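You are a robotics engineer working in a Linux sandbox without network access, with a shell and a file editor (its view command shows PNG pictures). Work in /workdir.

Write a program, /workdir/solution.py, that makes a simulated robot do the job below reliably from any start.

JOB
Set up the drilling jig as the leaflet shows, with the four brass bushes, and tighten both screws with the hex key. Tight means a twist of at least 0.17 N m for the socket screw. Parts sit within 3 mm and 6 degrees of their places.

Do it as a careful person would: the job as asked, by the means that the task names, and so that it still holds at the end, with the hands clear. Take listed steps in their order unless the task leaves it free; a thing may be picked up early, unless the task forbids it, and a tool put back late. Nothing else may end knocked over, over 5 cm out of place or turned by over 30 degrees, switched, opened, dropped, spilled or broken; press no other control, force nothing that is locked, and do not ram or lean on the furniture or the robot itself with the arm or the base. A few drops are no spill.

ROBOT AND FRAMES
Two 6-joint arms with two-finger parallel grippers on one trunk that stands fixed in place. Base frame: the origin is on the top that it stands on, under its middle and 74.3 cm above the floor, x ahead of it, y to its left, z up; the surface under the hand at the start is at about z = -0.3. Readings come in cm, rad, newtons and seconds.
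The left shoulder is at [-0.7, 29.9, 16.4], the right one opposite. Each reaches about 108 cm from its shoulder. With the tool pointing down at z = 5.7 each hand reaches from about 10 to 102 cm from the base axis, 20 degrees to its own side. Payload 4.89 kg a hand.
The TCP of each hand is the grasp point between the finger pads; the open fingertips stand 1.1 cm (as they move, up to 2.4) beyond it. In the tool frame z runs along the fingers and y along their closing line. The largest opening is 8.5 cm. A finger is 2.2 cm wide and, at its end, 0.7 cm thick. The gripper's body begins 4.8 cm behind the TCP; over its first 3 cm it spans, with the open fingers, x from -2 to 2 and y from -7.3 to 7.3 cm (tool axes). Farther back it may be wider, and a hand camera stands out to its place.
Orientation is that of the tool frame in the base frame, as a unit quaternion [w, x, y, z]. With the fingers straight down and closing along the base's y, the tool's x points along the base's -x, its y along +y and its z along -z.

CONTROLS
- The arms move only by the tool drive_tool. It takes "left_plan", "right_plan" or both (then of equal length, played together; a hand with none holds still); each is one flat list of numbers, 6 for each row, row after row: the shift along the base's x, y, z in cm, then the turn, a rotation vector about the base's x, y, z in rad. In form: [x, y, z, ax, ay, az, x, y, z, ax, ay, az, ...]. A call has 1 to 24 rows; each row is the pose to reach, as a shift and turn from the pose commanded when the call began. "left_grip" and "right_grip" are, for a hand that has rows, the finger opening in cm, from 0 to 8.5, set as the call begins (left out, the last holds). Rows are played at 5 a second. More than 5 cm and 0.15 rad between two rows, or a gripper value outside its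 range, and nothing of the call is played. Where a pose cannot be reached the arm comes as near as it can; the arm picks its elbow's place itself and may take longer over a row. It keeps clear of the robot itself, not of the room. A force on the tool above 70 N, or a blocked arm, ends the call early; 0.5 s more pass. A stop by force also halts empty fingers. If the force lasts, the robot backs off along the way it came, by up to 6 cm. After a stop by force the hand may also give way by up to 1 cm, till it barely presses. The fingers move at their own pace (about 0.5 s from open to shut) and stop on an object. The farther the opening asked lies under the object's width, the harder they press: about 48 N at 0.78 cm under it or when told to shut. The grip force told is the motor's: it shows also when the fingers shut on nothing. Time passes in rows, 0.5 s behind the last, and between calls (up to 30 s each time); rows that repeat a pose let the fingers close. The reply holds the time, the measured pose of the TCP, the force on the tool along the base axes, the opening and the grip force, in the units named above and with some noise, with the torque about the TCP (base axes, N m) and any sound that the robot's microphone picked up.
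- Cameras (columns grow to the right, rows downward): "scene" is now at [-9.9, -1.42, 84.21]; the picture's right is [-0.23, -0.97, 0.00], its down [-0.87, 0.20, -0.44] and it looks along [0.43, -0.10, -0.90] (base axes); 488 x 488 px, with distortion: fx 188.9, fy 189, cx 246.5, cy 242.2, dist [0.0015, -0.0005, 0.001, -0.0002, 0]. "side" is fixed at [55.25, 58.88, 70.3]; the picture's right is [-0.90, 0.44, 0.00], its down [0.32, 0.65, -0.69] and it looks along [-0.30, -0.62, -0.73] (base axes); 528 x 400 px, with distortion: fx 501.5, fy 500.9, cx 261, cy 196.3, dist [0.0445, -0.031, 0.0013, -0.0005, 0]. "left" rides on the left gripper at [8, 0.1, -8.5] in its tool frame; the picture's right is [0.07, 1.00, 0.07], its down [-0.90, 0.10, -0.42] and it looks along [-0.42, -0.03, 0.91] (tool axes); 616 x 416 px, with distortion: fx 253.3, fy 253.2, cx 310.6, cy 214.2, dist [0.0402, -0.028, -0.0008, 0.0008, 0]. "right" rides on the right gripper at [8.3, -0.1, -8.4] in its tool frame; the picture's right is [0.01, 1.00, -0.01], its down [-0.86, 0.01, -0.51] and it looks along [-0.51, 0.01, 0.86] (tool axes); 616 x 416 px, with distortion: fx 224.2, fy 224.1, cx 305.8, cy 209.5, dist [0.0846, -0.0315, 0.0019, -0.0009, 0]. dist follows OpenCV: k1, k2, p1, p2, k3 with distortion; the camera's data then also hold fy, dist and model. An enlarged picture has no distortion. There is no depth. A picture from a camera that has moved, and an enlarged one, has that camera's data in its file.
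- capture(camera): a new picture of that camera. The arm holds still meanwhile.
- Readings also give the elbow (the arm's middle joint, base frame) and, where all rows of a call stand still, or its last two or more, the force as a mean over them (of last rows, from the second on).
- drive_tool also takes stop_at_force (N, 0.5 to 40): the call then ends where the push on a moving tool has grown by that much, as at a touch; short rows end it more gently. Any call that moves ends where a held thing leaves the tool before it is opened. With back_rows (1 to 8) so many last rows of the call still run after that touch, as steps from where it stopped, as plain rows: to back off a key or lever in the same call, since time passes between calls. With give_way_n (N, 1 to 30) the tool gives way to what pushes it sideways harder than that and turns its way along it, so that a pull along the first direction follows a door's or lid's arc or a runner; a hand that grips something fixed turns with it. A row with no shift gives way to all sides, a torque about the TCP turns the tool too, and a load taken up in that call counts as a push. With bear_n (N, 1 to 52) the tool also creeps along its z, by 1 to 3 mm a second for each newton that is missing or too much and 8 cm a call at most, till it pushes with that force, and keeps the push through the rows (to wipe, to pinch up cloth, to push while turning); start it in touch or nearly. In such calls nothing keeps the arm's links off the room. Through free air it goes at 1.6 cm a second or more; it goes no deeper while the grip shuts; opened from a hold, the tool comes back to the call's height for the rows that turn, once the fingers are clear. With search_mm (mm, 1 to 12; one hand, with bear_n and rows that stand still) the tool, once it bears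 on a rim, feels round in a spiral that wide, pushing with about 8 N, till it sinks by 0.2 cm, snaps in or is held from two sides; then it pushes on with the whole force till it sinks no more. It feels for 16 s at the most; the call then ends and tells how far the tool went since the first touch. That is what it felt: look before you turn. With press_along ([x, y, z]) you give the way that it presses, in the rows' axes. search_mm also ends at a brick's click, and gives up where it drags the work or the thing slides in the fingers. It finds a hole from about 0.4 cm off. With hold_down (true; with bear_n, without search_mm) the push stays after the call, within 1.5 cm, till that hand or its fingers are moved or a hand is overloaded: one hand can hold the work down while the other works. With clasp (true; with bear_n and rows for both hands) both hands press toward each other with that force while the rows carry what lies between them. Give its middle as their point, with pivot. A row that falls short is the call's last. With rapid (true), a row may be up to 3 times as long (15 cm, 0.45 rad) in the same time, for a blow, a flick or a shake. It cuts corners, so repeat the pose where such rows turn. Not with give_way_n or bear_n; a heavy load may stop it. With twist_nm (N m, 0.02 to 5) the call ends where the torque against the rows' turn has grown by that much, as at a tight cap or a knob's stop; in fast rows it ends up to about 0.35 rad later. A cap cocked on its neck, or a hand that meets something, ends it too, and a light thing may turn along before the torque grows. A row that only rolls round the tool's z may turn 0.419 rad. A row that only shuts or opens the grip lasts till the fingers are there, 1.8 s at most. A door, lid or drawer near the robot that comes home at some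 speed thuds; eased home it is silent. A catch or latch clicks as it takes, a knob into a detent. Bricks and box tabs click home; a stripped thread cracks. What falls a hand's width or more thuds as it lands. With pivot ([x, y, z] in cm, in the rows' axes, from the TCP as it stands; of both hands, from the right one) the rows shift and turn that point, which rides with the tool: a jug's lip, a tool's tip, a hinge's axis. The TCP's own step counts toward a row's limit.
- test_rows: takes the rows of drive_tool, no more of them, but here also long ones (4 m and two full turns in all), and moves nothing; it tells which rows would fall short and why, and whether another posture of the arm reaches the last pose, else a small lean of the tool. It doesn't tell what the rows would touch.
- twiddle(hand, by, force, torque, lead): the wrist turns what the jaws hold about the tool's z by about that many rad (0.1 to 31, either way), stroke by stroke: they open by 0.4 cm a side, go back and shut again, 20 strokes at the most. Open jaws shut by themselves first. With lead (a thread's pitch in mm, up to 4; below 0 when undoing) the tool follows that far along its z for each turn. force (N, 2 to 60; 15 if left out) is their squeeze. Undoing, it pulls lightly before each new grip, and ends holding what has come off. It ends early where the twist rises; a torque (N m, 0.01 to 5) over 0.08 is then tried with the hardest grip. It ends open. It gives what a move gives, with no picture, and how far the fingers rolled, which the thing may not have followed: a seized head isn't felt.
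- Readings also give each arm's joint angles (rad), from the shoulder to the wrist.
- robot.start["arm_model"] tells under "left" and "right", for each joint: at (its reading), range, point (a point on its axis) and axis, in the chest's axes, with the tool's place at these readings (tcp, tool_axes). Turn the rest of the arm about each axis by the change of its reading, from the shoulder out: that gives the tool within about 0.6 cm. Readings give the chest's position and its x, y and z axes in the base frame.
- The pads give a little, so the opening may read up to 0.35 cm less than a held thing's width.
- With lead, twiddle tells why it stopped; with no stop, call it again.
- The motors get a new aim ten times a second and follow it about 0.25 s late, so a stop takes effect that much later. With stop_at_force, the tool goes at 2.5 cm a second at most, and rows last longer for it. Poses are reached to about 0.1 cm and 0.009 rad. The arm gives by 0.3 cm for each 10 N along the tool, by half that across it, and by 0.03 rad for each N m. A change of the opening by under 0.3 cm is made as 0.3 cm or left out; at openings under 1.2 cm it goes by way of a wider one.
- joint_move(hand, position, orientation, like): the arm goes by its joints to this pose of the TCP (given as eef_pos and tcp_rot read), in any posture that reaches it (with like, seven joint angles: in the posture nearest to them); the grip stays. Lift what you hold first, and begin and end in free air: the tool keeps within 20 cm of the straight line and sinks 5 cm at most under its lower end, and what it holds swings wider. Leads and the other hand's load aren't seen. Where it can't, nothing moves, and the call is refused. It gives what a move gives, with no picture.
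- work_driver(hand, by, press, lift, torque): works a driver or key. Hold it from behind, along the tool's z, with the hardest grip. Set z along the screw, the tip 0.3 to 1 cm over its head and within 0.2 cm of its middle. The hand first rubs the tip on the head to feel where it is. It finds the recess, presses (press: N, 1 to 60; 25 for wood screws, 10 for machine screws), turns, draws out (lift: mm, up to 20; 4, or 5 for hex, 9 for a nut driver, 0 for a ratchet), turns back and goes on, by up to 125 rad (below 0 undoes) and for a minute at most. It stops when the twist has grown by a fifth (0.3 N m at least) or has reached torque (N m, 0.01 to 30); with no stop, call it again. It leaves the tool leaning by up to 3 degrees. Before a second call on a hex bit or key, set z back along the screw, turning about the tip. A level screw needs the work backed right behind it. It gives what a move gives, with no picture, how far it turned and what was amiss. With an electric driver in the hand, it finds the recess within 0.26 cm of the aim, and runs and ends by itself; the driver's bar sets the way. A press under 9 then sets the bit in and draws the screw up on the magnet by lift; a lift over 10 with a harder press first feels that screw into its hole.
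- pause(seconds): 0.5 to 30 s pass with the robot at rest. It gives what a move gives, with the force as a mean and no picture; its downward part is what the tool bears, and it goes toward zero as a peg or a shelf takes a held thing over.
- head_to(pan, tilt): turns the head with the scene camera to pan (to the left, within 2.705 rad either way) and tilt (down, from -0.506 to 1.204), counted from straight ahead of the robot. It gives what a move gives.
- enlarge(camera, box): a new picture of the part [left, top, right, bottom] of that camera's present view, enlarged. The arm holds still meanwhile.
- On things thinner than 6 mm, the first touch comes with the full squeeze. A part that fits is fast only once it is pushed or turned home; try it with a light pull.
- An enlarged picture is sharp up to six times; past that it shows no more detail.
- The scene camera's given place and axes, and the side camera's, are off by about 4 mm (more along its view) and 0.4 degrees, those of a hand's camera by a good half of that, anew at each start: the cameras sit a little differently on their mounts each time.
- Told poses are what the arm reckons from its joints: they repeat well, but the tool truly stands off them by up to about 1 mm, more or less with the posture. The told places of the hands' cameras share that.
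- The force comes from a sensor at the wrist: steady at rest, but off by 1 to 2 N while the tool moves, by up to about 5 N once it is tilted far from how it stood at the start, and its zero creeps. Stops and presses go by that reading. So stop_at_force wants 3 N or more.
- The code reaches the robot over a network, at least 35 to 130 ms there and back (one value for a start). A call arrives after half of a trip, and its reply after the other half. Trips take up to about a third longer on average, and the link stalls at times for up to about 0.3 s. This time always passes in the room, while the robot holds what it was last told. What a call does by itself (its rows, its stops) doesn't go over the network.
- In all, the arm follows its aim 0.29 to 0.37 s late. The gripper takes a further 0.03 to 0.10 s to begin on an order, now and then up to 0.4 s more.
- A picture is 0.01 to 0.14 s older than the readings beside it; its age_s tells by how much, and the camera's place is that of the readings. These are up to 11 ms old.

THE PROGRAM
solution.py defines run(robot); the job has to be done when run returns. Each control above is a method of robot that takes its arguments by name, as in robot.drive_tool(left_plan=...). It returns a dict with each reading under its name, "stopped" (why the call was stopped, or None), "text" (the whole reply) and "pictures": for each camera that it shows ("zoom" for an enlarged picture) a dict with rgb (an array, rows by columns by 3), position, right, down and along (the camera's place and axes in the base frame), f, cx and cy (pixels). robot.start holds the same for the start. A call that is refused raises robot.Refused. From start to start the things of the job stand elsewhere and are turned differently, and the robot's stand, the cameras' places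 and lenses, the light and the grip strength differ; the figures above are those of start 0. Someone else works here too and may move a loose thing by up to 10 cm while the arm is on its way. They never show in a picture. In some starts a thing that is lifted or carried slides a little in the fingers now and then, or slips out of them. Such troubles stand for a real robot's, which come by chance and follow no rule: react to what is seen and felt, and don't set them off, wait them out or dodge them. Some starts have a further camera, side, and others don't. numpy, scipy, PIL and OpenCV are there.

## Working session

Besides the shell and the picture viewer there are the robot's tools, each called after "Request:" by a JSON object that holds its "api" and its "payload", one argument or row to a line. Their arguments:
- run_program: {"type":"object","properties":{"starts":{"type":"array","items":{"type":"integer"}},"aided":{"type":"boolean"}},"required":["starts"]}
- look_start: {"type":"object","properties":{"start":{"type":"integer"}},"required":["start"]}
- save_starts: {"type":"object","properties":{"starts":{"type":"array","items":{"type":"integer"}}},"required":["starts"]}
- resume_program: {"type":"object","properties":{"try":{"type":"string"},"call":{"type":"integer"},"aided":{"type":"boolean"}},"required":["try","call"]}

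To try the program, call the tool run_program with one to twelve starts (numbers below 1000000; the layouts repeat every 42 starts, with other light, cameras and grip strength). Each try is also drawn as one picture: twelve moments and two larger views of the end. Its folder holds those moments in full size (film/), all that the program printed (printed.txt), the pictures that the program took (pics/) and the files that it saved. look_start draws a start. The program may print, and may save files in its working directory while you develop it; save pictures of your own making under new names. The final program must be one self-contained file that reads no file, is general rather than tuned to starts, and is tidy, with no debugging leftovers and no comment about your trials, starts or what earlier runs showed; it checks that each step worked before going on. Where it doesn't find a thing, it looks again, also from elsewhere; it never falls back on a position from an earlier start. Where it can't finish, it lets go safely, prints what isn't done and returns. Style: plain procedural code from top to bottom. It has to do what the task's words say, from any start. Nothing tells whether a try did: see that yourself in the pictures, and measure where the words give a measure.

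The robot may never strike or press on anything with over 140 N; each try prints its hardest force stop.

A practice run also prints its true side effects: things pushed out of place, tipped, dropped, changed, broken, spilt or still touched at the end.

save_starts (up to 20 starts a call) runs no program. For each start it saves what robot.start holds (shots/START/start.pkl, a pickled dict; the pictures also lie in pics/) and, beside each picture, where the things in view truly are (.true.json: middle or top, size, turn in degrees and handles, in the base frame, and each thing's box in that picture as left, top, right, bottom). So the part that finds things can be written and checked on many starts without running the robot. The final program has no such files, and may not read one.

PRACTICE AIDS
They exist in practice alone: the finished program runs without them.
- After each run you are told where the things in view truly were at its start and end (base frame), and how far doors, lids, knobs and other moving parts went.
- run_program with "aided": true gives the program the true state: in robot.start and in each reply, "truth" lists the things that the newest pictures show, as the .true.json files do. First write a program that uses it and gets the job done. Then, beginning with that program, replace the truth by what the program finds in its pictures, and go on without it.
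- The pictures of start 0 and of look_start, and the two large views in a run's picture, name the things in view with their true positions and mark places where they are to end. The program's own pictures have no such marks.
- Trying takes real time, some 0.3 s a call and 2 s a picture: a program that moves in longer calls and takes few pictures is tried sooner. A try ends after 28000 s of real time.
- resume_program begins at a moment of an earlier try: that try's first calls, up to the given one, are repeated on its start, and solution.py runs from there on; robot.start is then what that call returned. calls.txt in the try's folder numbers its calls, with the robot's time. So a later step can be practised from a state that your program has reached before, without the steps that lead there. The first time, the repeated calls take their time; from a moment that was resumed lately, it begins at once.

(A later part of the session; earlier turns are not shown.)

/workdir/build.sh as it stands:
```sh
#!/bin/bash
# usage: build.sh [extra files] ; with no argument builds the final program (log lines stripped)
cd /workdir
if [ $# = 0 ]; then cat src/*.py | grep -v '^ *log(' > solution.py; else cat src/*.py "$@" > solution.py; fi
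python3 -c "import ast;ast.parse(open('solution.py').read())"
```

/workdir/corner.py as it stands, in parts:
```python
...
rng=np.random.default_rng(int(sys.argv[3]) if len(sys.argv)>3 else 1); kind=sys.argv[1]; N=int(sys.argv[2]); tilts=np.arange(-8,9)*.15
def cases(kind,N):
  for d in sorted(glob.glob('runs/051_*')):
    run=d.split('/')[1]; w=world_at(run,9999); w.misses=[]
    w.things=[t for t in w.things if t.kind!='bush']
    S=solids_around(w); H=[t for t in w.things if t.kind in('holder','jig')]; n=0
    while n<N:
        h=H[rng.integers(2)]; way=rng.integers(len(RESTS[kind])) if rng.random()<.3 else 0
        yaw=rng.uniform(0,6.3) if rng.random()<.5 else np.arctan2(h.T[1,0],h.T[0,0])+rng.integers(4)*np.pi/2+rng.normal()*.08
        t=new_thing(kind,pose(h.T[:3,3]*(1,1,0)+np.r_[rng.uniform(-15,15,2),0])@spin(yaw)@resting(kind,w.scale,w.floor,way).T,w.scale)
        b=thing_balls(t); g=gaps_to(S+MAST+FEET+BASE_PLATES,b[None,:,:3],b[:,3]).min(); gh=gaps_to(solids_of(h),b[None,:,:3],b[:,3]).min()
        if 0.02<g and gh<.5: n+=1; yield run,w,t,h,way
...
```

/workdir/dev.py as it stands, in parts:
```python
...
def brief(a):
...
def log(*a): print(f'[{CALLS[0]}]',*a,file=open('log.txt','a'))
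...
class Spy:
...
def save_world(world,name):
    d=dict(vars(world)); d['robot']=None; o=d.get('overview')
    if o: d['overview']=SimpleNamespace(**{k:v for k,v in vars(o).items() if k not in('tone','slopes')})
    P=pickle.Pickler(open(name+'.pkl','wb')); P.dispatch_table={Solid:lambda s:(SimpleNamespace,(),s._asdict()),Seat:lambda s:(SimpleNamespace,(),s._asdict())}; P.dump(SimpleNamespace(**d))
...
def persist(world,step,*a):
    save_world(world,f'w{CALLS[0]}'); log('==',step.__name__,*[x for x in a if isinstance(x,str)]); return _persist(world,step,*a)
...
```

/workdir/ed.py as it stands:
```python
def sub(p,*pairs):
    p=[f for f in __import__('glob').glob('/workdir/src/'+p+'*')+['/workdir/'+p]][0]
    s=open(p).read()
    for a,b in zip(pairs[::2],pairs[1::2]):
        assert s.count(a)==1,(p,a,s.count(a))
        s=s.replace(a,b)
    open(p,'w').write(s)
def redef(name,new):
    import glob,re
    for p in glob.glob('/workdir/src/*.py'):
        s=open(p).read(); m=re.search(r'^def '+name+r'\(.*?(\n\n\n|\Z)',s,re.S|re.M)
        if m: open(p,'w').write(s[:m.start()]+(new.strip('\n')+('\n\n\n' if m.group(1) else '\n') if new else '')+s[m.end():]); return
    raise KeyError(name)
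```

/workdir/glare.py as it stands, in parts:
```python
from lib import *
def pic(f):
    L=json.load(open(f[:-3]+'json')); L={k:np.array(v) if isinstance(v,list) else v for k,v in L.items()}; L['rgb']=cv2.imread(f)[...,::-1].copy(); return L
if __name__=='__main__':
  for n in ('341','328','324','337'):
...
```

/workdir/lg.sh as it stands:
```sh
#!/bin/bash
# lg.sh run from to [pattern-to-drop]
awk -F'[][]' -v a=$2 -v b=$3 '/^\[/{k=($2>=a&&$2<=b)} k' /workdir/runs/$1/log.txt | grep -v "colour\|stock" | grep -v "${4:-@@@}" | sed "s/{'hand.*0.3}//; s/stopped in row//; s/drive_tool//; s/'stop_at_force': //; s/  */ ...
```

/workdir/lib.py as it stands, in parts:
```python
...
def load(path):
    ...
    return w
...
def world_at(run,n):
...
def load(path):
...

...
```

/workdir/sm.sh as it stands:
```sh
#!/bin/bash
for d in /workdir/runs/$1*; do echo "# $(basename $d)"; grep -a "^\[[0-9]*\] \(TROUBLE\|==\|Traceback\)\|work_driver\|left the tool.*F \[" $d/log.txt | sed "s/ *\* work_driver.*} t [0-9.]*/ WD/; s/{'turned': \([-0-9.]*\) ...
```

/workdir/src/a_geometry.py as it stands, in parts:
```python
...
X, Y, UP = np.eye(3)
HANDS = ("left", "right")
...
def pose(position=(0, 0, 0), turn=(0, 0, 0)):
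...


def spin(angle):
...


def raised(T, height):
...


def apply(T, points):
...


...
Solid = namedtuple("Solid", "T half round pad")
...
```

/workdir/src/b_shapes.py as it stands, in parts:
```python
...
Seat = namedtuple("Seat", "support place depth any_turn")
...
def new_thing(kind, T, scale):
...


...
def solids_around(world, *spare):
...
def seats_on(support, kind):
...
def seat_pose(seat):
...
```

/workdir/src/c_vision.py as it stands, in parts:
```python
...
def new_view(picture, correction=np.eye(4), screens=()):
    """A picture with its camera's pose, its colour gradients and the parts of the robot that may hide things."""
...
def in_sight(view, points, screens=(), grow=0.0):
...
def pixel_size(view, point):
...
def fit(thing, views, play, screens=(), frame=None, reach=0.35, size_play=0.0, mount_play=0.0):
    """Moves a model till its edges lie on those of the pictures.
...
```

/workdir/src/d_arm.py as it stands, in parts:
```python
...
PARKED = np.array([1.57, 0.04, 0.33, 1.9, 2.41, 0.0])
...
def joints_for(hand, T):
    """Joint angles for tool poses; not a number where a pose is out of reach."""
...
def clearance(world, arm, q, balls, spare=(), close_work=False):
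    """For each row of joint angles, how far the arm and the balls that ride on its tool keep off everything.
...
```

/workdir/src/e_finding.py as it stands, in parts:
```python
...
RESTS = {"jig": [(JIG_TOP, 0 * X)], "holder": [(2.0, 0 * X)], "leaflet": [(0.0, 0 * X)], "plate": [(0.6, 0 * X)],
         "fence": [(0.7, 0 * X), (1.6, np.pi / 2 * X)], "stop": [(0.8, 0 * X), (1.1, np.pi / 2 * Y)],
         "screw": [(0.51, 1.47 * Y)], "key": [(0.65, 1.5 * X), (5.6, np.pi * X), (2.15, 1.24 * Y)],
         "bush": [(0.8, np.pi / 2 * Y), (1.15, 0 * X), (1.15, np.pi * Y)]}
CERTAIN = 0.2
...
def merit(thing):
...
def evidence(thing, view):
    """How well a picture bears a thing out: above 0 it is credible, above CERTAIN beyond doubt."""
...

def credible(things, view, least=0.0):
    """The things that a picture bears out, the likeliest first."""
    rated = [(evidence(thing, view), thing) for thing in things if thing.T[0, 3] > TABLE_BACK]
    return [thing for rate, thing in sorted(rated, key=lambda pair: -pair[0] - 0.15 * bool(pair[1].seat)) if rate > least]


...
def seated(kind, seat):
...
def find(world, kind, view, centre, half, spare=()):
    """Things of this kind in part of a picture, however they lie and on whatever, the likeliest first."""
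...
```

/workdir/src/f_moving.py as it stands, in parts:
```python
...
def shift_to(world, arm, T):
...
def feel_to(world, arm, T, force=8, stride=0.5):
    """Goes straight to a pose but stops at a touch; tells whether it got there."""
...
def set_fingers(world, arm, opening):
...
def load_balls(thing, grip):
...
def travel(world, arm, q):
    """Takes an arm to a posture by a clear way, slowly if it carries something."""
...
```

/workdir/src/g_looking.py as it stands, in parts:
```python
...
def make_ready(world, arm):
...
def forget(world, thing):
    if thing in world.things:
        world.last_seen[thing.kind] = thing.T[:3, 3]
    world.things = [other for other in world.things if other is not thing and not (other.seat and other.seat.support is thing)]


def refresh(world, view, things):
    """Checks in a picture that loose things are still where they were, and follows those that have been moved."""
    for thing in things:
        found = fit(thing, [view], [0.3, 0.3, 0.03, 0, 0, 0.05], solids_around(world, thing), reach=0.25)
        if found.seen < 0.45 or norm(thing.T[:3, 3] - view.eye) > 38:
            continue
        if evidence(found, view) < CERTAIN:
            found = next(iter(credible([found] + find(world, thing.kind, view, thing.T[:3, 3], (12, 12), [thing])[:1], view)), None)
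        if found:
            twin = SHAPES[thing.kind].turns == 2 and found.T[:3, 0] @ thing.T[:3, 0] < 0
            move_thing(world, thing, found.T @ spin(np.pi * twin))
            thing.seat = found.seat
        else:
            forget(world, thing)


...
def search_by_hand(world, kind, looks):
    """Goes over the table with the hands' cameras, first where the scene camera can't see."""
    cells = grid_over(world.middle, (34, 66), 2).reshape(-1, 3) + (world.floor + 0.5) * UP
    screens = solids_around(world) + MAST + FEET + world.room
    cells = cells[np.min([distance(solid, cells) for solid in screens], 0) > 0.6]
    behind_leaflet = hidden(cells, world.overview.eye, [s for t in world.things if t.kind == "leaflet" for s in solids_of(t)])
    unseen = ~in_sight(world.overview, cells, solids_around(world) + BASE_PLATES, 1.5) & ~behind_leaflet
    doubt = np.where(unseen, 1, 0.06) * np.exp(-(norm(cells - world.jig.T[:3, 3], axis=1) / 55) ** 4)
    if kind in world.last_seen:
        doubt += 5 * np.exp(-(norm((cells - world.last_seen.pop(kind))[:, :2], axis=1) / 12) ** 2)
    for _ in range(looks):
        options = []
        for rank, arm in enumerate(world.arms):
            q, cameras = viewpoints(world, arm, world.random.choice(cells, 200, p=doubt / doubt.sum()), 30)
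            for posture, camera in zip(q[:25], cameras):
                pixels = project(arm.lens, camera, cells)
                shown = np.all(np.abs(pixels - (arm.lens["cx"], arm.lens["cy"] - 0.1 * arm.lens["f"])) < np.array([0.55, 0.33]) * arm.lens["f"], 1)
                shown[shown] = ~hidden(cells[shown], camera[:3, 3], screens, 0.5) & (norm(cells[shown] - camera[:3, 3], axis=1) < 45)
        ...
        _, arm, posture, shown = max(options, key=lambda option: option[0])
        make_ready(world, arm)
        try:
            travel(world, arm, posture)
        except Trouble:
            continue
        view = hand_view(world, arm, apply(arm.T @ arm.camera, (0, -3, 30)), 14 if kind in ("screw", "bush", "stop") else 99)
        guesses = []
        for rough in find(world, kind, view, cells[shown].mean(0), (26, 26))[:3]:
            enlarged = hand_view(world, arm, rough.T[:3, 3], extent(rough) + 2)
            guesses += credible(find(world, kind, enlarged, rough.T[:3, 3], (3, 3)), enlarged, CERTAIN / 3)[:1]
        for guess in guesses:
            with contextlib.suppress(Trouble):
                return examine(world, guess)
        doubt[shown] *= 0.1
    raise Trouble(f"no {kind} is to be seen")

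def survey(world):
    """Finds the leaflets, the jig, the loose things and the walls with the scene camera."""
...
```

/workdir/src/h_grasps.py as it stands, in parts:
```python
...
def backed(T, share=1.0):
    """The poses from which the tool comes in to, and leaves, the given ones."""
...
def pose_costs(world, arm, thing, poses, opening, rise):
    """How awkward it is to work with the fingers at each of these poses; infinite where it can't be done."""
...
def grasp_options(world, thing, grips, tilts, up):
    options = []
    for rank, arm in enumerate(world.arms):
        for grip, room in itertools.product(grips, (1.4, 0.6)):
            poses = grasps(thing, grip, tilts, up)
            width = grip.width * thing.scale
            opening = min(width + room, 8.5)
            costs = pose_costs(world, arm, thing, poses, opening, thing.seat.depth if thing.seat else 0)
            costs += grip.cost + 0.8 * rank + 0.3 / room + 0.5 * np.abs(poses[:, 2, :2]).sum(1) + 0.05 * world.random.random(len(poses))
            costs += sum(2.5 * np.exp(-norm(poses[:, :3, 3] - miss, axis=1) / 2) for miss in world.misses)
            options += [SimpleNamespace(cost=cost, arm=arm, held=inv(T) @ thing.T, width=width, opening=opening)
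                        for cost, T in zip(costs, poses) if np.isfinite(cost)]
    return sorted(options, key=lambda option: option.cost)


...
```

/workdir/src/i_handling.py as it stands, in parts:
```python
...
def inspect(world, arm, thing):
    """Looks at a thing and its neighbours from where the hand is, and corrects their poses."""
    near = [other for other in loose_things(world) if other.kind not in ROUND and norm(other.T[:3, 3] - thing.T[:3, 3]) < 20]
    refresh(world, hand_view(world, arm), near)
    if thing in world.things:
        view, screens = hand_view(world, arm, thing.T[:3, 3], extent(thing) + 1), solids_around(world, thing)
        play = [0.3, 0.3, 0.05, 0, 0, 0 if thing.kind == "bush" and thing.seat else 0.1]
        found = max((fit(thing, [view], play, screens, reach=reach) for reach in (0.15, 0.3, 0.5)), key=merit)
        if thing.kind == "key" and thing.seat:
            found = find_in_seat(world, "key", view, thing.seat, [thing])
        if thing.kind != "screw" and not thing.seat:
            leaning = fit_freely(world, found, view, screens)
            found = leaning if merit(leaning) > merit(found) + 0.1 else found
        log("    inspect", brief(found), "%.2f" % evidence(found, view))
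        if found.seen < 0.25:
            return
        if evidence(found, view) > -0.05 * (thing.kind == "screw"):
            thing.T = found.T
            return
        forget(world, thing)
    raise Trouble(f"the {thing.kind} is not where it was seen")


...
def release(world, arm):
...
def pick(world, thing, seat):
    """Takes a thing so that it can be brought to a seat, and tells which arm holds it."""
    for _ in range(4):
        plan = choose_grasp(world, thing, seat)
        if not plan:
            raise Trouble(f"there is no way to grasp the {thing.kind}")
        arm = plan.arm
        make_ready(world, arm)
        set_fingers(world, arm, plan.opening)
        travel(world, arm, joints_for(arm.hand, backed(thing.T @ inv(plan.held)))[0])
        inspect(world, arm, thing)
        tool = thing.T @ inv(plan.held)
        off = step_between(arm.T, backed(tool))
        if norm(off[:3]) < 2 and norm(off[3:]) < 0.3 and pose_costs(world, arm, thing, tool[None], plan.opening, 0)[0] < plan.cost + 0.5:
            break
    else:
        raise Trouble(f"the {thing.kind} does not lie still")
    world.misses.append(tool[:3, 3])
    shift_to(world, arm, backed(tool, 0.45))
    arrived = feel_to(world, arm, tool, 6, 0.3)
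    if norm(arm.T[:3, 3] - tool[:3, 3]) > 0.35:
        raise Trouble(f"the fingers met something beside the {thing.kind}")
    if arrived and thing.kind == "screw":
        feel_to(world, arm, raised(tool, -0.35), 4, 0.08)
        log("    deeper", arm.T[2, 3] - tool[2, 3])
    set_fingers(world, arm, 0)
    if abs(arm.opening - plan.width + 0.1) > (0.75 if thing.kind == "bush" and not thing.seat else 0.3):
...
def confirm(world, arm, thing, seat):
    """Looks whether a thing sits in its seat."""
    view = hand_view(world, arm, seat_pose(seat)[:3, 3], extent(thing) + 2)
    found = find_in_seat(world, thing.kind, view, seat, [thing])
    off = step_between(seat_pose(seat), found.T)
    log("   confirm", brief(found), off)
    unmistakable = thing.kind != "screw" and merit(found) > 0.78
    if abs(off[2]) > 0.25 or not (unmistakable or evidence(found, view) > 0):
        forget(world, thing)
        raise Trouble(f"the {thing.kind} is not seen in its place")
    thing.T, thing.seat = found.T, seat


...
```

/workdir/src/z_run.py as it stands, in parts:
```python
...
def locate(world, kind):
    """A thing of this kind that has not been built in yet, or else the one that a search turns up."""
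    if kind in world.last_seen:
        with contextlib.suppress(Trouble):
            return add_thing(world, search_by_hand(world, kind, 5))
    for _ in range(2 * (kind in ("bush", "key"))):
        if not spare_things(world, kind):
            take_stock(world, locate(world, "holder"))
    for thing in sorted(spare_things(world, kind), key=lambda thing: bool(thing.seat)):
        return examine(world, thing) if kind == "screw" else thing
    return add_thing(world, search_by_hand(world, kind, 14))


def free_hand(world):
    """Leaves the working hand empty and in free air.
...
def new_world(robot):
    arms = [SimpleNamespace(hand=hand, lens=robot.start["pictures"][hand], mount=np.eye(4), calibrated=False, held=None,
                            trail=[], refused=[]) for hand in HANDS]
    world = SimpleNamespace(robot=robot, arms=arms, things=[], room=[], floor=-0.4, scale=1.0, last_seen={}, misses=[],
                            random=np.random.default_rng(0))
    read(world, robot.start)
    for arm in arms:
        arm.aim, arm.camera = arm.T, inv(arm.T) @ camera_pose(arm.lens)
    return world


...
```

```bash
cd /workdir && python3 - <<'E'
from ed import *
sub('e_','''def credible(things, view, least=0.0):''','''def unmistakable(thing):
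    """Tells whether a thing's outline alone vouches for it where it was expected; glare may have bleached its colour."""
    return thing.kind != "screw" and merit(thing) > 0.78


def credible(things, view, least=0.0):''')
sub('g_','''        if evidence(found, view) < CERTAIN:
''','''        if evidence(found, view) < CERTAIN and not unmistakable(found):
''')
sub('i_','''    unmistakable = thing.kind != "screw" and merit(found) > 0.78
    if abs(off[2]) > 0.25 or not (unmistakable or evidence(found, view) > 0):''','''    if abs(off[2]) > 0.25 or not (unmistakable(found) or evidence(found, view) > 0):''')
sub('i_','''        if evidence(found, view) > -0.05 * (thing.kind == "screw"):
''','''        if evidence(found, view) > -0.05 * (thing.kind == "screw") or (unmistakable(found) and not thing.seat):
''')
sub('i_','''        arm = plan.arm
        make_ready(world, arm)
        set_fingers(world, arm, plan.opening)
        travel(world, arm, joints_for(arm.hand, backed(thing.T @ inv(plan.held)))[0])
        inspect(world, arm, thing)
''','''        arm, tool = plan.arm, thing.T @ inv(plan.held)
        make_ready(world, arm)
        set_fingers(world, arm, plan.opening)
        travel(world, arm, joints_for(arm.hand, backed(tool))[0])
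        world.misses.append(tool)
        inspect(world, arm, thing)
''')
sub('i_','''    world.misses.append(tool[:3, 3])
    shift_to(world, arm, backed(tool, 0.45))''','''    shift_to(world, arm, backed(tool, 0.45))''')
sub('i_','''    world.misses.append(tool[:3, 3])
''','''    world.misses.append(tool)
''')
sub('h_','''            costs += sum(2.5 * np.exp(-norm(poses[:, :3, 3] - miss, axis=1) / 2) for miss in world.misses)
''','''            for change in (poses - miss for miss in world.misses):
                costs += np.exp(-norm(change[:, :3, 3], axis=1) / 2) * (2.2 + np.exp(-norm(change[:, :3, :3], axis=(1, 2))))
''')
E
sed -n '/^def find(/,/^def table_edge/p' src/e_finding.py; cat > w34.py <<'E'
from glare import *
def build():
    w=world_at('051_start126',9999); w.misses=[]; s=w.scale=1.06; w.floor=-.44
    w.jig=new_thing('jig',pose((33.1,4.1,w.floor+RESTS['jig'][0][0]*s),np.radians(-88)*UP)@pose((0,-4.3*s,0)),s)
    h=new_thing('holder',pose((37.2,-20.9,w.floor+2*s),np.radians(-102)*UP)@pose((3*s,-6*s,0)),s)
    lf=[t for t in w.things if t.kind=='leaflet'][0]; lf.T=pose((55.6,.3,0),np.radians(-87)*UP)@inv(pose((54.2,-19,0),np.radians(-81)*UP))@lf.T
    w.things=[w.jig,h,lf,seated('key',*seats_on(h,'key'))]+[seated(k,*seats_on(w.jig,k)) for k in('fence','stop','plate')]; w.room=w.room[:1]
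    w.things+=[seated('other bush',x) for x in seats_on(h,'bush')[4:6]]
    return w,h
if __name__=='__main__':
  w,h=build()
  for f in sorted(glob.glob('runs/054_start42034/pics/*.png'),key=lambda f:int(f.split('/')[-1].split('_')[0])):
    n=int(f.split('/')[-1].split('_')[0])
    if not 850<n<965: continue
    v=new_view(pic(f)); p=np.array([37.8,-14.3,.4])
    if not in_sight(v,p[None],solids_around(w))[0]: continue
    t=fit(new_thing('bush',pose(p)@spin(np.radians(-10))@pose(turn=np.pi/2*Y),w.scale),[v],[.3,.3,.03,0,0,.2],solids_around(w),reach=.4)
    print(n,'px %.3f'%pixel_size(v,p),brief(t),'%.2f'%evidence(t,v),brief(find(w,'bush',v,p+(3,3,0),(26,26))[:2]))
E
python3 w34.py
```

```text
def find(world, kind, view, centre, half, spare=()):
    """Things of this kind in part of a picture, however they lie and on whatever, the likeliest first."""
    found = find_on_table(world, kind, view, centre, half, spare)
    if kind != "holder" and not (found and evidence(found[0], view) > CERTAIN):
        screens = solids_around(world, *spare)
        near = [t for t in world.things if t.kind in ("jig", "holder", "plate") and t not in spare and norm(t.T[:3, 3] - centre) < max(half) + 14]
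        tops = [(world.floor, centre, half)] + [(t.T[2, 3] + solids_of(t)[0].half[2], t.T[:3, 3], (11, 11)) for t in near]
        for (level, middle, size), way in itertools.product(tops, range(len(RESTS[kind]))):
            guesses = matches(resting(kind, world.scale, level, way), view, middle, size, screens, 10 if kind == "bush" else 4)
            feet = np.array([(*guess.T[:2, 3], level) for guess in guesses])
            borne = (level == world.floor) | (np.abs(np.min([distance(solid, feet) for solid in screens], 0)) < 0.2)
            found += list(itertools.compress(guesses, borne))
            if kind != "screw":
                leaning = [fit_freely(world, guess, view, screens) for guess in guesses[:2]]
                found += [thing for thing in leaning if merit(thing) > merit(guesses[0]) + 0.1]
        found += [find_in_seat(world, kind, view, seat, spare) for t in near for seat in seats_on(t, kind) if occupant(world, seat) in (None, *spare)]
    known = [thing.T[:3, 3] for thing in world.things if thing.kind.endswith(kind) and thing not in spare]
    return apart(credible([thing for thing in found if all(norm(thing.T[:3, 3] - place) > 2 for place in known)], view), 2.5)


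def table_edge(world, views, heading):
854 px 0.019 <bush [ 37.71 -14.22   0.4 ] yaw -2.9 tilt 90.0 m0.39 s1.00> -0.16 [<bush [ 37.68 -14.5    0.4 ] yaw 174.6 tilt 90.0 m0.80 s1.00>]
858 px 0.111 <bush [ 37.92 -14.25   0.4 ] yaw -10.0 tilt 90.0 m0.36 s1.00> -0.19 [<bush [ 54.4  -12.67   0.41] yaw -107.1 tilt 90.0 m0.76 s1.00>]
859 px 0.022 <bush [ 37.94 -14.32   0.4 ] yaw -4.4 tilt 90.0 m0.28 s1.00> -0.27 []
863 px 0.080 <bush [ 37.83 -14.53   0.4 ] yaw -17.0 tilt 90.0 m0.43 s1.00> -0.12 [<bush [30.76  6.45  4.84] yaw -62.1 tilt 4.5 m0.76 s0.87> <bush [31.27  0.56  5.12] yaw -27.8 tilt 5.2 m0.68 s0.89>]
872 px 0.085 <bush [ 37.58 -14.36   0.4 ] yaw -13.0 tilt 90.0 m0.50 s0.41> -0.10 []
890 px 0.105 <bush [ 37.96 -14.11   0.4 ] yaw -10.4 tilt 90.0 m0.34 s1.00> -0.21 [<bush [34.01 -4.99  2.32] yaw 0.5 tilt 90.0 m0.80 s0.41>]
891 px 0.043 <bush [ 37.86 -14.24   0.4 ] yaw -7.3 tilt 90.0 m0.45 s1.00> -0.10 [<bush [ 37.8  -13.91   0.41] yaw -179.7 tilt 90.0 m0.56 s1.00>]
894 px 0.110 <bush [ 37.73 -14.16   0.4 ] yaw -9.9 tilt 90.0 m0.58 s1.00> 0.03 [<bush [34.03 -5.02  2.32] yaw 0.8 tilt 90.0 m0.76 s0.49>]
895 px 0.043 <bush [ 37.76 -14.2    0.4 ] yaw -17.9 tilt 90.0 m0.46 s1.00> -0.09 [<bush [ 37.84 -13.95   0.41] yaw 176.5 tilt 90.0 m0.64 s1.00>]
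921 px 0.091 <bush [ 38.01 -14.3    0.4 ] yaw -12.7 tilt 90.0 m0.45 s1.00> -0.10 [<bush [ 37.36 -30.32   4.65] yaw -4.6 tilt 90.0 m0.97 s0.42> <bush [ 37.89 -21.42   4.65] yaw 0.0 tilt 90.0 m0.65 s0.93>]
922 px 0.038 <bush [ 38.09 -13.88   0.39] yaw -12.7 tilt 90.0 m0.48 s0.71> -0.07 [<bush [36.97 -6.48  5.57] yaw 170.9 tilt 32.8 m0.77 s0.55> <bush [ 37.35 -30.65   4.65] yaw -3.1 tilt 90.0 m0.62 s0.52>]
923 px 0.039 <bush [ 38.   -14.45   0.4 ] yaw -7.6 tilt 90.0 m0.37 s1.00> -0.18 [<bush [ 38.04 -14.13   0.41] yaw 172.6 tilt 90.0 m0.62 s1.00>]
```

```bash
cd /workdir && python3 - <<'E'
from ed import *
sub('g_','''        world.last_seen[thing.kind] = thing.T[:3, 3]
''','''        world.last_seen[thing.kind] = thing.T[:3, 3]
        world.just_lost.add(thing.kind)
''')
sub('g_','world.last_seen.pop(kind)','world.last_seen[kind]')
sub('g_','(26, 26))[:3]','(26, 26))[:5]')
sub('z_','''    if kind in world.last_seen:
        with''','''    if kind in world.just_lost:
        world.just_lost.remove(kind)
        with''')
sub('z_','''last_seen={}, misses=[],
                            random''','''last_seen={}, just_lost=set(),
                            misses=[], random''')
E
grep -n "last_seen" src/*.py | cut -c1-140
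cat > exp/e29.py <<'E'

def run2(robot):
    robot=Spy(robot); st=dict(robot.start); st['pictures']={h:robot.capture(camera=h)['pictures'][h] for h in HANDS+('scene',)}; robot.start=st
    world=new_world(robot); old=pickle.load(open(WORLD,'rb')); world.__dict__.update({k:v for k,v in vars(old).items() if k not in('robot','arms')})
    world.room=[Solid(**vars(s)) for s in world.room]
    for a in world.arms:
        o=[b for b in old.arms if b.hand==a.hand][0]; a.mount,a.calibrated=o.mount,o.calibrated
    world.arms.sort(key=lambda a:-np.abs(a.q-PARKED).max())
    world.things=[t for t in world.things if t.kind in('jig','holder','leaflet','key','other bush')]
    for t in world.things: t.seat=t.seat and Seat(**vars(t.seat))
    world.things+=[seated(k,*seats_on(world.jig,k)) for k in('fence','stop','plate')]; plate=world.things[-1]
    world.things+=[seated('screw',s) for s in seats_on(plate,'screw')]
    seats=sorted(seats_on(plate,'bush'),key=lambda s:seat_pose(s)[1,3]); world.things+=[seated('bush',s) for s in seats[1:]]
    world.last_seen={'bush':np.array([33,-14,10.])}; world.just_lost={'bush'}
    persist(world,install,'bush',seats[0]); persist(world,park,*world.arms)
E
cat > exp/e30.py <<'E'

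def run2(robot):
    robot=Spy(robot); world=new_world(robot); survey(world); persist(world,get_bearings)
    make_ready(world,world.arms[1]); save_world(world,'wend')
E
./build.sh dev.py exp/e30.py
```

```text
src/g_looking.py:140:        world.last_seen[thing.kind] = thing.T[:3, 3]
src/g_looking.py:188:    if kind in world.last_seen:
src/g_looking.py:189:        doubt += 5 * np.exp(-(norm((cells - world.last_seen[kind])[:, :2], axis=1) / 12) ** 2)
src/z_run.py:191:    world = SimpleNamespace(robot=robot, arms=arms, things=[], room=[], floor=-0.4, scale=1.0, last_seen={}, just_lost=set(
```

Request:
{"api": "run_program", "payload": {
  "starts": [42034],
  "aided": true
}}

```text
start 42034: the program ran to its end; ended at 132 s after 81 calls; force stops 0; side effects: none; picture: runs/055_start42034/film.png
truly, at the start (base frame, cm): jig fence middle [48.7, 38.7, 0.3], turned -70.0 degrees; side stop middle [22.7, 31.6, 0.4], turned -62.0 degrees; bush plate middle [12.9, 13.5, 0.2], turned 108.0 degrees; brass bush middle [26.0, -15.2, 3.8], turned -102.0 degrees; brass bush middle [25.1, -19.3, 3.8], turned 173.0 degrees; brass bush middle [24.2, -23.5, 3.8], turned 78.0 degrees; brass bush middle [23.3, -27.6, 3.8], turned 73.0 degrees; socket screw middle [15.8, -16.3, 0.1], turned 126.0 degrees; socket screw middle [19.0, -37.8, 0.1], turned 120.0 degrees; leaflet middle [55.6, 0.3, 13.2], turned -87.0 degrees; hex key middle [37.2, -20.9, 5.9], turned -102.0 degrees
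truly, at the end (base frame, cm): jig fence middle [48.7, 38.7, 0.3], turned -70.0 degrees; side stop middle [22.7, 31.6, 0.4], turned -62.0 degrees; bush plate middle [12.9, 13.5, 0.2], turned 108.0 degrees; brass bush middle [26.0, -15.2, 3.8], turned -102.0 degrees; brass bush middle [25.1, -19.3, 3.8], turned 173.0 degrees; brass bush middle [24.2, -23.5, 3.8], turned 78.0 degrees; brass bush middle [23.3, -27.6, 3.8], turned 73.0 degrees; socket screw middle [15.8, -16.3, 0.1], turned 126.0 degrees; socket screw middle [19.0, -37.8, 0.1], turned 120.0 degrees; black bush middle [31.2, -16.3, 3.8], turned -102.0 degrees; leaflet middle [55.6, 0.3, 13.2], turned -87.0 degrees; black bush middle [30.3, -20.5, 3.8], turned -102.0 degrees; hex key middle [37.2, -20.9, 5.9], turned -102.0 degrees; bush holder middle [30.3, -22.6, 1.7], turned -102.0 degrees
```

```bash
cd /workdir && echo "WORLD='/workdir/runs/055_start42034/wend.pkl'" >> exp/e29.py && ./build.sh dev.py exp/e29.py
```

```text
(no output)
```

Request:
{"api": "resume_program", "payload": {
  "try": "054_start42034",
  "call": 758,
  "aided": true
}}

```text
start 42034: the program ran to its end; ended at 1625 s after 115 calls; force stops 0; side effects: none; picture: runs/056_start42034/film.png
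truly, at the start (base frame, cm): jig fence middle [48.7, 38.7, 0.3], turned -70.0 degrees; side stop middle [22.7, 31.6, 0.4], turned -62.0 degrees; bush plate middle [12.9, 13.5, 0.2], turned 108.0 degrees; brass bush middle [26.0, -15.2, 3.8], turned -102.0 degrees; brass bush middle [25.1, -19.3, 3.8], turned 173.0 degrees; brass bush middle [24.2, -23.5, 3.8], turned 78.0 degrees; brass bush middle [23.3, -27.6, 3.8], turned 73.0 degrees; socket screw middle [15.8, -16.3, 0.1], turned 126.0 degrees; socket screw middle [19.0, -37.8, 0.1], turned 120.0 degrees; leaflet middle [55.6, 0.3, 13.2], turned -87.0 degrees; hex key middle [37.2, -20.9, 5.9], turned -102.0 degrees
truly, at the end (base frame, cm): jig fence middle [33.1, 4.1, 2.2], turned 92.0 degrees; side stop middle [24.8, 12.3, 2.3], turned -88.0 degrees; bush plate middle [31.8, 4.1, 3.6], turned -88.0 degrees; brass bush middle [30.0, 7.1, 4.3], turned -90.0 degrees; brass bush middle [30.2, 0.8, 4.3], turned -83.0 degrees; brass bush middle [29.9, 10.0, 4.3], turned -58.0 degrees; brass bush middle [30.3, -2.0, 4.3], turned -9.0 degrees; socket screw middle [33.0, 6.4, 2.8], turned -65.0 degrees; socket screw middle [33.2, 1.8, 2.8], turned 52.0 degrees
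Setback: the bush did not come up.
```

```bash
cd /workdir && W=200 ./lg.sh 056_start42034 0 200 "find \|examine\| off \|measure_grip"
```

```text
[3] == install bush
[12] search_by_hand bush 5 -> <bush [ 37.76 -14.26 0.49] yaw 171.4 tilt 89.3 m0.82 s1.00>
[15] better_place <bush [ 37.74 -14.28 0.49] yaw 174.3 tilt 89.3 m0.82 s1.00> seat(plate,[30.25 -2.03 4.22]) inf -> seat(table,[ 14. -14.09 0.35])
[15] grasp <bush [ 37.74 -14.28 0.49] yaw 174.3 tilt 89.3 m0.82 s1.00> plan(left 2.91 2.92 zin[ 0.96 0.3 -0. ])
[20] inspect <bush [ 37.73 -14.28 0.51] yaw 174.4 tilt 89.3 m0.81 s1.00> 0.26
[25] * {40} t 1451.0 11 (left hand): the held thing left the tool {} [37.86, -13.34, 5.59] F [-1.3, -0.9, -0.1] M [0.08, -0.16, 0.03] 0.0
[25] pick <bush [ 37.69 -14.28 3.56] yaw 174.4 tilt 89.3 m0.82 s1.00> seat(table,[ 14. -14.09 0.35]) TROUBLE the bush did not come up
[25] install bush seat(plate,[30.25 -2.03 4.22]) TROUBLE the bush did not come up
[25] TROUBLE the bush did not come up
[27] forget <bush [ 37.7 -14.28 3.56] yaw 174.4 tilt 89.3 m0.82 s1.00> -> None
[28] free_hand -> None
[37] search_by_hand bush 5 -> <bush [ 36. -14.02 0.73] yaw 163.8 tilt 180.0 m0.79 s1.00>
[40] better_place <bush [ 36.01 -14.01 0.84] yaw 37.9 tilt 179.7 m0.79 s1.00> seat(plate,[30.25 -2.03 4.22]) inf -> seat(table,[ 14. -14.09 0.35])
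[40] grasp <bush [ 36.01 -14.01 0.84] yaw 37.9 tilt 179.7 m0.79 s1.00> plan(left 5.02 6.05 zin[-0.25 0.15 0.96])
[45] inspect <bush [ 36.01 -14.02 0.82] yaw 37.9 tilt 179.7 m0.75 s1.00> 0.20
[51] pick <bush [ 36. -14.04 4.8 ] yaw 37.9 tilt 179.8 m0.79 s1.00> seat(table,[ 14. -14.09 0.35]) -> left
[56] * {5} t 1546.1 22 (left hand): touch {} [14.58, -13.62, 2.81] F [-1.5, -1.5, -0.1] M [0.06, -0.09, 0.04] 1.65
[62] put left seat(table,[ 14. -14.09 0.35]) -> <bush [ 14.15 -13.92 0.35] yaw -133.1 tilt 90.0 m0.79 s1.00>
[62] better_place <bush [ 14.15 -13.92 0.35] yaw -133.1 tilt 90.0 m0.79 s1.00> seat(plate,[30.25 -2.03 4.22]) inf -> seat(table,[ 14. -14.09 0.72])
[62] grasp <bush [ 14.15 -13.92 0.35] yaw -133.1 tilt 90.0 m0.79 s1.00> plan(left 1.01 2.85 zin[ 0.83 -0. -0.56])
[67] inspect <bush [ 14.17 -13.86 0.38] yaw -133.2 tilt 90.0 m0.86 s1.00> 0.31
[73] pick <bush [ 14.16 -13.9 4.33] yaw 75.8 tilt 90.2 m0.79 s1.00> seat(table,[ 14. -14.09 0.72]) -> left
[78] * {5} t 1581.3 21 (left hand): touch {} [14.58, -11.96, 2.13] F [-2.1, -2.2, -0.6] M [-0.11, -0.13, 0.19] 1.65
[84] put left seat(table,[ 14. -14.09 0.72]) -> <bush [ 14.01 -14.09 0.73] yaw 103.1 tilt 0.0 m0.79 s1.00>
[84] grasp <bush [ 14.01 -14.09 0.73] yaw 103.1 tilt 0.0 m0.79 s1.00> plan(left 0.22 0.55 zin[ 0. 0. -1.])
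[89] inspect <bush [ 14.05 -14.13 0.73] yaw 103.1 tilt 0.0 m0.85 s1.00> 0.30
[95] pick <bush [ 14.03 -14.12 4.69] yaw 103.1 tilt 0.2 m0.79 s1.00> seat(plate,[30.25 -2.03 4.22]) -> left
[107] * {6} t 1614.0 9 (left hand): touch {} [30.27, -2.11, 6.97] F [-1.4, -0.1, 2.4] M [0.03, -0.2, 0.01] 1.65
[107] gap 0.05464991550066589
[107] gap end 0.05464991550066589
[111] confirm <bush [30.29 -2.11 4.19] yaw -88.0 tilt 0.0 m0.88 s0.93> [ 0.02 -0.03 0.04 0. 0. 0. ]
[111] put left seat(plate,[30.26 -2.08 4.15]) -> None
[111] install bush seat(plate,[30.26 -2.08 4.15]) -> <bush [30.29 -2.11 4.19] yaw -88.0 tilt 0.0 m0.79 s1.00>
[111] == park
```

```bash
cd /workdir && sed -i 's/w=world_at(run,9999); w.misses=\[\]/w=world_at(run,9999); w.misses=[]; w.things=[t for t in w.things if t.kind!=kind or kind=="screw"]/' corner.py; (timeout 560 sh -c 'python3 corner.py stop 8; python3 corner.py plate 5' > /tmp/b.txt 2>&1 &) ; timeout 560 sh -c 'python3 corner.py key 8; python3 corner.py fence 5' > /tmp/s.txt 2>&1; sleep 15; cat /tmp/b.txt /tmp/s.txt
cat > exp/e31.py <<'E'

def run2(robot):
    robot=Spy(robot); world=new_world(robot); survey(world); persist(world,get_bearings); rng=np.random.default_rng(int(abs(robot.start['left_eef_pos'][0])*100))
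    for k in range(4):
        try:
            t=locate(world,'bush'); home=t.seat._replace(any_turn=True); h=home.support; arm=pick(world,t,home); best=None
            for _ in range(400):
                p=apply(h.T@spin(rng.integers(4)*np.pi/2),np.array([9.0,rng.uniform(-6,6),rng.uniform(.5,3)])*world.scale)
                T=pose(p)@spin(rng.uniform(0,6.3))@pose(turn=rng.uniform(.5,1.1)*Y)@spin(rng.uniform(0,6.3))@inv(arm.grip)
                c=pose_costs(world,arm,t,T[None],2.4,0)[0]+p[2]
                if np.isfinite(c) and clearance(world,arm,joints_for(arm.hand,T),load_balls(t,arm.grip))[0]>0 and (not best or c<best[0]): best=c,T
            if not best: log('nospot'); free_hand(world); continue
            travel(world,arm,joints_for(arm.hand,raised(best[1],5))[0]); feel_to(world,arm,best[1],4); forget(world,t); release(world,arm)
            log('== DROPPED'); t=locate(world,'bush'); log('== AT',apply(inv(h.T),t.T[:3,3])/world.scale,(inv(h.T)@t.T)[:3,2])
            persist(world,install,'bush',home)
        except Trouble as e: log('TROUBLE X',e); free_hand(world)
    persist(world,park,*world.arms)
def print(*a,**k):
    import builtins
    if k: builtins.print(*a,**k)
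E
./build.sh dev.py exp/e31.py
```

```text
135 holder 0 [ 2.05 10.07 -1.17] ax [0. 0. 1.] drag 1.0s
135 holder 1 [-0.83  9.08 -0.87] ax [0.06 1.   0.  ] STUCK 0.6s
155 holder 0 [-3.66  9.71 -1.32] ax [0. 0. 1.] drag 0.8s
stop {'drag': 2, 'grasp': 93, 'STUCK': 1}
143 jig 0 [-1.77  9.66 -0.36] ax [0. 0. 1.] drag 1.8s
155 jig 0 [-1.74 10.11 -0.33] ax [0. 0. 1.] drag 2.1s
155 jig 0 [-2.35 -9.58 -0.33] ax [0. 0. 1.] drag 1.9s
165 jig 0 [-2.17 10.02 -0.31] ax [0. 0. 1.] drag 2.1s
plate {'drag': 4, 'grasp': 56}
142 holder 2 [ 9.84 -5.53  0.13] ax [-0.27 -0.91  0.32] drag 1.2s
145 holder 2 [-11.42   9.11   0.06] ax [0.95 0.02 0.32] drag 1.5s
key {'grasp': 94, 'drag': 2}
135 jig 0 [ 3.2  -8.95 -0.24] ax [0. 0. 1.] drag 1.7s
142 jig 0 [-0.44  9.02 -0.13] ax [0. 0. 1.] drag 1.8s
fence {'grasp': 58, 'drag': 2}
```

Request:
{"api": "run_program", "payload": {
  "starts": [1033,1034,1036,1038],
  "aided": true
}}

```text
start 1033: the program ran to its end; ended at 790 s after 443 calls; force stops 0; side effects: none; picture: runs/057_start1033/film.png
truly, at the start (base frame, cm): jig fence middle [47.5, 32.1, 0.2], turned 69.0 degrees; side stop middle [40.1, 10.4, 0.3], turned -156.0 degrees; bush plate middle [19.4, 24.6, 0.1], turned -74.0 degrees; brass bush middle [23.6, -26.1, 3.5], turned 101.0 degrees; brass bush middle [23.5, -30.1, 3.5], turned -172.0 degrees; brass bush middle [23.3, -34.0, 3.5], turned -77.0 degrees; brass bush middle [23.2, -37.9, 3.5], turned -174.0 degrees; socket screw middle [22.1, -45.8, 0.0], turned -136.0 degrees; socket screw middle [22.4, -10.9, 0.0], turned -172.0 degrees; leaflet middle [55.0, -5.7, 12.7], turned -100.0 degrees; hex key middle [34.8, -29.6, 5.4], turned -92.0 degrees; black bush middle [28.4, -30.3, 3.5],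 turned -92.0 degrees; bush holder middle [28.8, -32.3, 1.5], turned -92.0 degrees; black bush middle [28.6, -26.3, 3.5], turned -92.0 degrees
truly, at the end (base frame, cm): jig fence middle [47.5, 32.1, 0.2], turned 69.0 degrees; side stop middle [40.1, 10.4, 0.3], turned -156.0 degrees; bush plate middle [19.4, 24.6, 0.1], turned -74.0 degrees; brass bush middle [23.2, -37.9, 3.5], turned 60.0 degrees; brass bush middle [13.6, -5.6, 0.3], turned 142.0 degrees; brass bush middle [23.6, -30.0, 3.5], turned -105.0 degrees; brass bush middle [36.9, -22.9, 0.3], turned -82.0 degrees; socket screw middle [22.1, -45.8, 0.0], turned -136.0 degrees; socket screw middle [22.4, -10.9, 0.0], turned -172.0 degrees

start 1034: the program ran to its end; ended at 689 s after 379 calls; force stops 0; side effects: none; picture: runs/057_start1034/film.png
truly, at the start (base frame, cm): jig fence middle [27.3, 27.9, 0.2], turned 88.0 degrees; side stop middle [2.8, 24.5, 0.3], turned 30.0 degrees; bush plate middle [22.3, 44.9, 0.1], turned -12.0 degrees; brass bush middle [29.9, -21.3, 3.7], turned -12.0 degrees; brass bush middle [28.7, -25.2, 3.7], turned 89.0 degrees; brass bush middle [27.5, -29.2, 3.7], turned -56.0 degrees; brass bush middle [26.2, -33.1, 3.7], turned 133.0 degrees; socket screw middle [6.9, -19.0, 0.0], turned 117.0 degrees; socket screw middle [17.3, -32.6, 0.0], turned -107.0 degrees; leaflet middle [54.8, 9.0, 12.3], turned -77.0 degrees; hex key middle [40.3, -27.7, 5.7], turned -107.0 degrees; black bush middle [33.6, -26.7, 3.7], turned -107.0 degrees; black bush middle [34.8, -22.8, 3.7], turned -107.0 degrees; bush holder middle [33.5, -28.9, 1.5], turned -107.0 degrees
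truly, at the end (base frame, cm): jig fence middle [27.3, 27.9, 0.2], turned 88.0 degrees; side stop middle [2.8, 24.5, 0.3], turned 30.0 degrees; bush plate middle [22.3, 44.9, 0.1], turned -12.0 degrees; brass bush middle [15.3, -38.8, 0.3], turned -20.0 degrees; brass bush middle [29.8, -21.2, 3.7], turned 122.0 degrees; brass bush middle [27.4, -29.2, 3.7], turned -15.0 degrees; brass bush middle [34.8, -17.9, 0.3], turned 157.0 degrees; socket screw middle [6.9, -19.0, 0.0], turned 117.0 degrees; socket screw middle [19.2, -32.8, 0.0], turned 177.0 degrees

start 1036: the program ran to its end; ended at 1135 s after 370 calls; force stops 0; side effects: none; picture: runs/057_start1036/film.png
truly, at the start (base frame, cm): jig fence middle [28.9, 29.3, 0.7], turned 92.0 degrees; side stop middle [19.2, 19.6, 0.8], turned 158.0 degrees; bush plate middle [36.7, 26.1, 0.6], turned 81.0 degrees; brass bush middle [20.6, -26.7, 4.3], turned -81.0 degrees; brass bush middle [21.2, -30.9, 4.3], turned 10.0 degrees; brass bush middle [21.9, -35.1, 4.3], turned 28.0 degrees; brass bush middle [22.5, -39.4, 4.3], turned 171.0 degrees; socket screw middle [41.9, -7.2, 0.5], turned -15.0 degrees; socket screw middle [30.7, -19.9, 0.5], turned 78.0 degrees; hex key middle [33.2, -28.0, 6.4], turned -81.0 degrees; leaflet middle [58.1, -9.2, 12.6], turned -77.0 degrees; black bush middle [26.5, -30.1, 4.3], turned -81.0 degrees; bush holder middle [27.4, -32.1, 2.1], turned -81.0 degrees; black bush middle [25.9, -25.9, 4.3], turned -81.0 degrees
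truly, at the end (base frame, cm): jig fence middle [28.9, 29.3, 0.7], turned 92.0 degrees; side stop middle [19.2, 19.6, 0.8], turned 158.0 degrees; bush plate middle [36.7, 26.1, 0.6], turned 81.0 degrees; brass bush middle [20.5, -26.6, 4.3], turned -36.0 degrees; brass bush middle [21.2, -30.7, 4.3], turned -139.0 degrees; brass bush middle [21.8, -35.0, 4.3], turned 180.0 degrees; brass bush middle [12.8, -34.3, 0.9], turned -129.0 degrees; socket screw middle [41.9, -7.2, 0.5], turned -15.0 degrees; socket screw middle [30.7, -19.9, 0.5], turned 78.0 degrees

start 1038: the program ran to its end; ended at 746 s after 404 calls; force stops 0; side effects: none; picture: runs/057_start1038/film.png
truly, at the start (base frame, cm): jig fence middle [29.7, 28.4, -0.2], turned 70.0 degrees; side stop middle [3.9, 16.0, -0.1], turned -142.0 degrees; bush plate middle [33.2, 45.7, -0.3], turned 28.0 degrees; brass bush middle [23.4, -12.0, 2.9], turned 25.0 degrees; brass bush middle [21.5, -15.2, 2.9], turned -43.0 degrees; brass bush middle [19.6, -18.5, 2.9], turned 4.0 degrees; brass bush middle [17.7, -21.7, 2.9], turned -177.0 degrees; socket screw middle [8.6, -10.9, -0.4], turned -180.0 degrees; socket screw middle [27.4, -7.4, -0.4], turned -30.0 degrees; leaflet middle [49.2, 8.3, 12.3], turned -98.0 degrees; hex key middle [31.3, -19.8, 4.8], turned -120.0 degrees; leaflet middle [50.8, 77.1, 12.3], turned -89.0 degrees; black bush middle [27.4, -14.3, 2.9], turned -120.0 degrees; cabinet leg middle [25.6, 68.9, 4.8], turned -89.0 degrees; black bush middle [25.5, -17.6, 2.9], turned -120.0 degrees; bush holder middle [25.0, -19.4, 1.0], turned -120.0 degrees
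truly, at the end (base frame, cm): jig fence middle [29.7, 28.4, -0.2], turned 70.0 degrees; side stop middle [3.9, 16.0, -0.1], turned -142.0 degrees; bush plate middle [33.2, 45.7, -0.3], turned 28.0 degrees; brass bush middle [23.4, -12.0, 2.9], turned -33.0 degrees; brass bush middle [21.5, -15.2, 2.9], turned 41.0 degrees; brass bush middle [36.2, -13.9, -0.1], turned 139.0 degrees; brass bush middle [19.7, -18.5, 2.9], turned -168.0 degrees; socket screw middle [8.6, -10.9, -0.4], turned -180.0 degrees; socket screw middle [27.4, -7.4, -0.4], turned -30.0 degrees
```

```bash
cd /workdir; for s in 1033 1034 1036 1038; do echo "# $s"; grep -a "== AT\|\] TROUBLE\|nospot\|Traceback\|drag_clear\|search_by_hand" runs/057_start$s/log.txt | sed 's/  */ /g; s/stopped in row.*hand)://; s/search_by_hand bush/S/; s/<bush//; s/ yaw [-0-9.]*//' | cut -c1-78 | tr '\n' ';' | cut -c1-1500; echo; done
```

```text
# 1033
[75] S 5 ->  [ 31.44 -22.64 0.3 ] tilt 90.0 m0.83 s1.00>;[75] == AT [-9.94 2.29 -1.22] [-0.99 0.11 0. ];[192] S 5 ->  [ 26.14 -23.41 0.64] tilt 180.0 m0.75 s1.00>;[192] == AT [-8.87 -3.08 -0.87] [ 0. -0. -1.];[217] TROUBLE the bush is not where it was seen;[239] S 5 TROUBLE no bush is to be seen;[293] S 5 ->  [ 33.42 -22.37 0.28] tilt 90.0 m0.74 s1.00>;[293] == AT [-10.24 4.2 -1.21] [-0.98 0.19 0. ];[375] S 5 ->  [ 27.83 -23.33 0.69] tilt 0.2 m0.89 s1.00>;[375] == AT [-9. -1.39 -0.8 ] [ 0. -0. 1.];[385] TROUBLE the fingers missed the bush;[407] S 5 TROUBLE no bush is to be seen;

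# 1034
[71] S 5 ->  [ 21.14 -29.3 0.3 ] tilt 90.0 m0.71 s1.00>;[71] == AT [ 3.96 -11.38 -1.25] [0.82 0.57 0. ];[106] TROUBLE the fingers missed the bush;[123] S 5 TROUBLE no bush is to be seen;[186] S 5 ->  [ 25.73 -23.43 0.68] tilt 0.0 m0.99 s1.00>;[186] == AT [-2.76 -8.8 -0.86] [0. 0. 1.];[251] S 5 ->  [ 24.77 -20.36 0.31] tilt 90.0 m0.77 s1.00>;[251] == AT [ -5.35 -10.58 -1.2 ] [ 0.38 -0.92 0. ];[263] TROUBLE the fingers missed the bush;[285] S 5 TROUBLE no bush is to be seen;[340] S 5 ->  [ 27.84 -13.48 0.31] tilt 90.0 m0.80 s1.00>;[340] == AT [-12.58 -9.69 -1.2 ] [0.85 0.52 0. ];

# 1036
[83] S 5 ->  [ 40.34 -36.09 0.87] tilt 90.0 m0.74 s1.00>;[83] == AT [ 5.37 11.4 -1.2 ] [0.36 0.93 0. ];[175] S 5 ->  [ 25.18 -22.86 1.23] tilt 0.0 m0.93 s0.97>;[175] == AT [-8.76 -0.68 -0.89] [0. 0. 1.];[235] S 5 ->  [ 30.32 -21.48 1.24] tilt 0.0 m0.98 s1.00>;[235] == AT [-9.31 4.29 -0.89] [0. 0. 1.];[289] S 5 ->  [ 12.81 -34.32 0.86] tilt 90.0 m0.79 s1.00>;[289] == AT [ 0.05 -13.75 -1.21] [0.74 0.67 0. ];[292] drag_clear  [ 12.83 -34.29 0.9 ] tilt 90.1 m0.79 s1.00> TROUBLE there is;[292] TROUBLE there is no way to grasp the bush;[296] drag_clear  [ 12.84 -34.28 0.9 ] tilt 90.1 m0.79 s1.00> TROUBLE there is;[296] TROUBLE there is no way to grasp the bush;[300] drag_clear  [ 12.89 -34.28 0.9 ] tilt 90.1 m0.79 s1.00> TROUBLE there is;[300] TROUBLE there is no way to grasp the bush;[309] TROUBLE there is no way to grasp the bush;[313] drag_clear  [ 12.84 -34.28 0.89] tilt 90.0 m0.79 s1.00> TROUBLE there is;[313] TROUBLE there is no way to grasp the bush;[317] drag_clear  [ 12.85 -34.29 0.89] tilt 90.0 m0.79 s1.00> TROUBLE there is;[317] TROUBLE there is no way to grasp the bush;[321] drag_clear  [ 12.85 -34.29 0.9 ] tilt 90.5 m0.79 s1.00> TROUBLE there is;[321] TROUBLE there is no way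 to grasp the bush;[325] drag_clear  [ 12.83 -34.31 0.89] tilt 90.5 m0.79 s1.00> TROUBLE there is;[325] TROUBLE there is no way to grasp the bush;[329] drag_clear  [ 12.82 -34.29 0.89] tilt 90.5 m0.79 s1.00> TROUBLE there is;[329] TROUBLE there is no way to grasp the bush;[333] drag_clear  [ 12.84 -

# 1038
[74] S 5 ->  [ 20.33 -11.24 0.07] tilt 0.3 m0.91 s0.96>;[74] == AT [-5.03 -8.68 -0.9 ] [ 0. -0. 1.];[134] S 5 ->  [ 14.84 -15.74 -0.16] tilt 90.0 m0.72 s1.00>;[134] == AT [ 2.05 -11.42 -1.17] [ 0.18 -0.98 0. ];[149] TROUBLE the fingers missed the bush;[160] S 5 ->  [ 16.36 -13.03 -0.16] tilt 90.0 m0.85 s1.00>;[293] S 5 TROUBLE no bush is to be seen;[293] == AT [ 6. -5.5 2.05] [0. 0. 1.];[351] S 5 ->  [ 27.75 -11.4 0.18] tilt 0.0 m0.74 s0.38>;[351] == AT [-8.83 -1.74 -0.94] [0. 0. 1.];[366] drag_clear  [ 32.47 -10.23 0.18] tilt 0.0 m0.74 s0.38> -> None;
```

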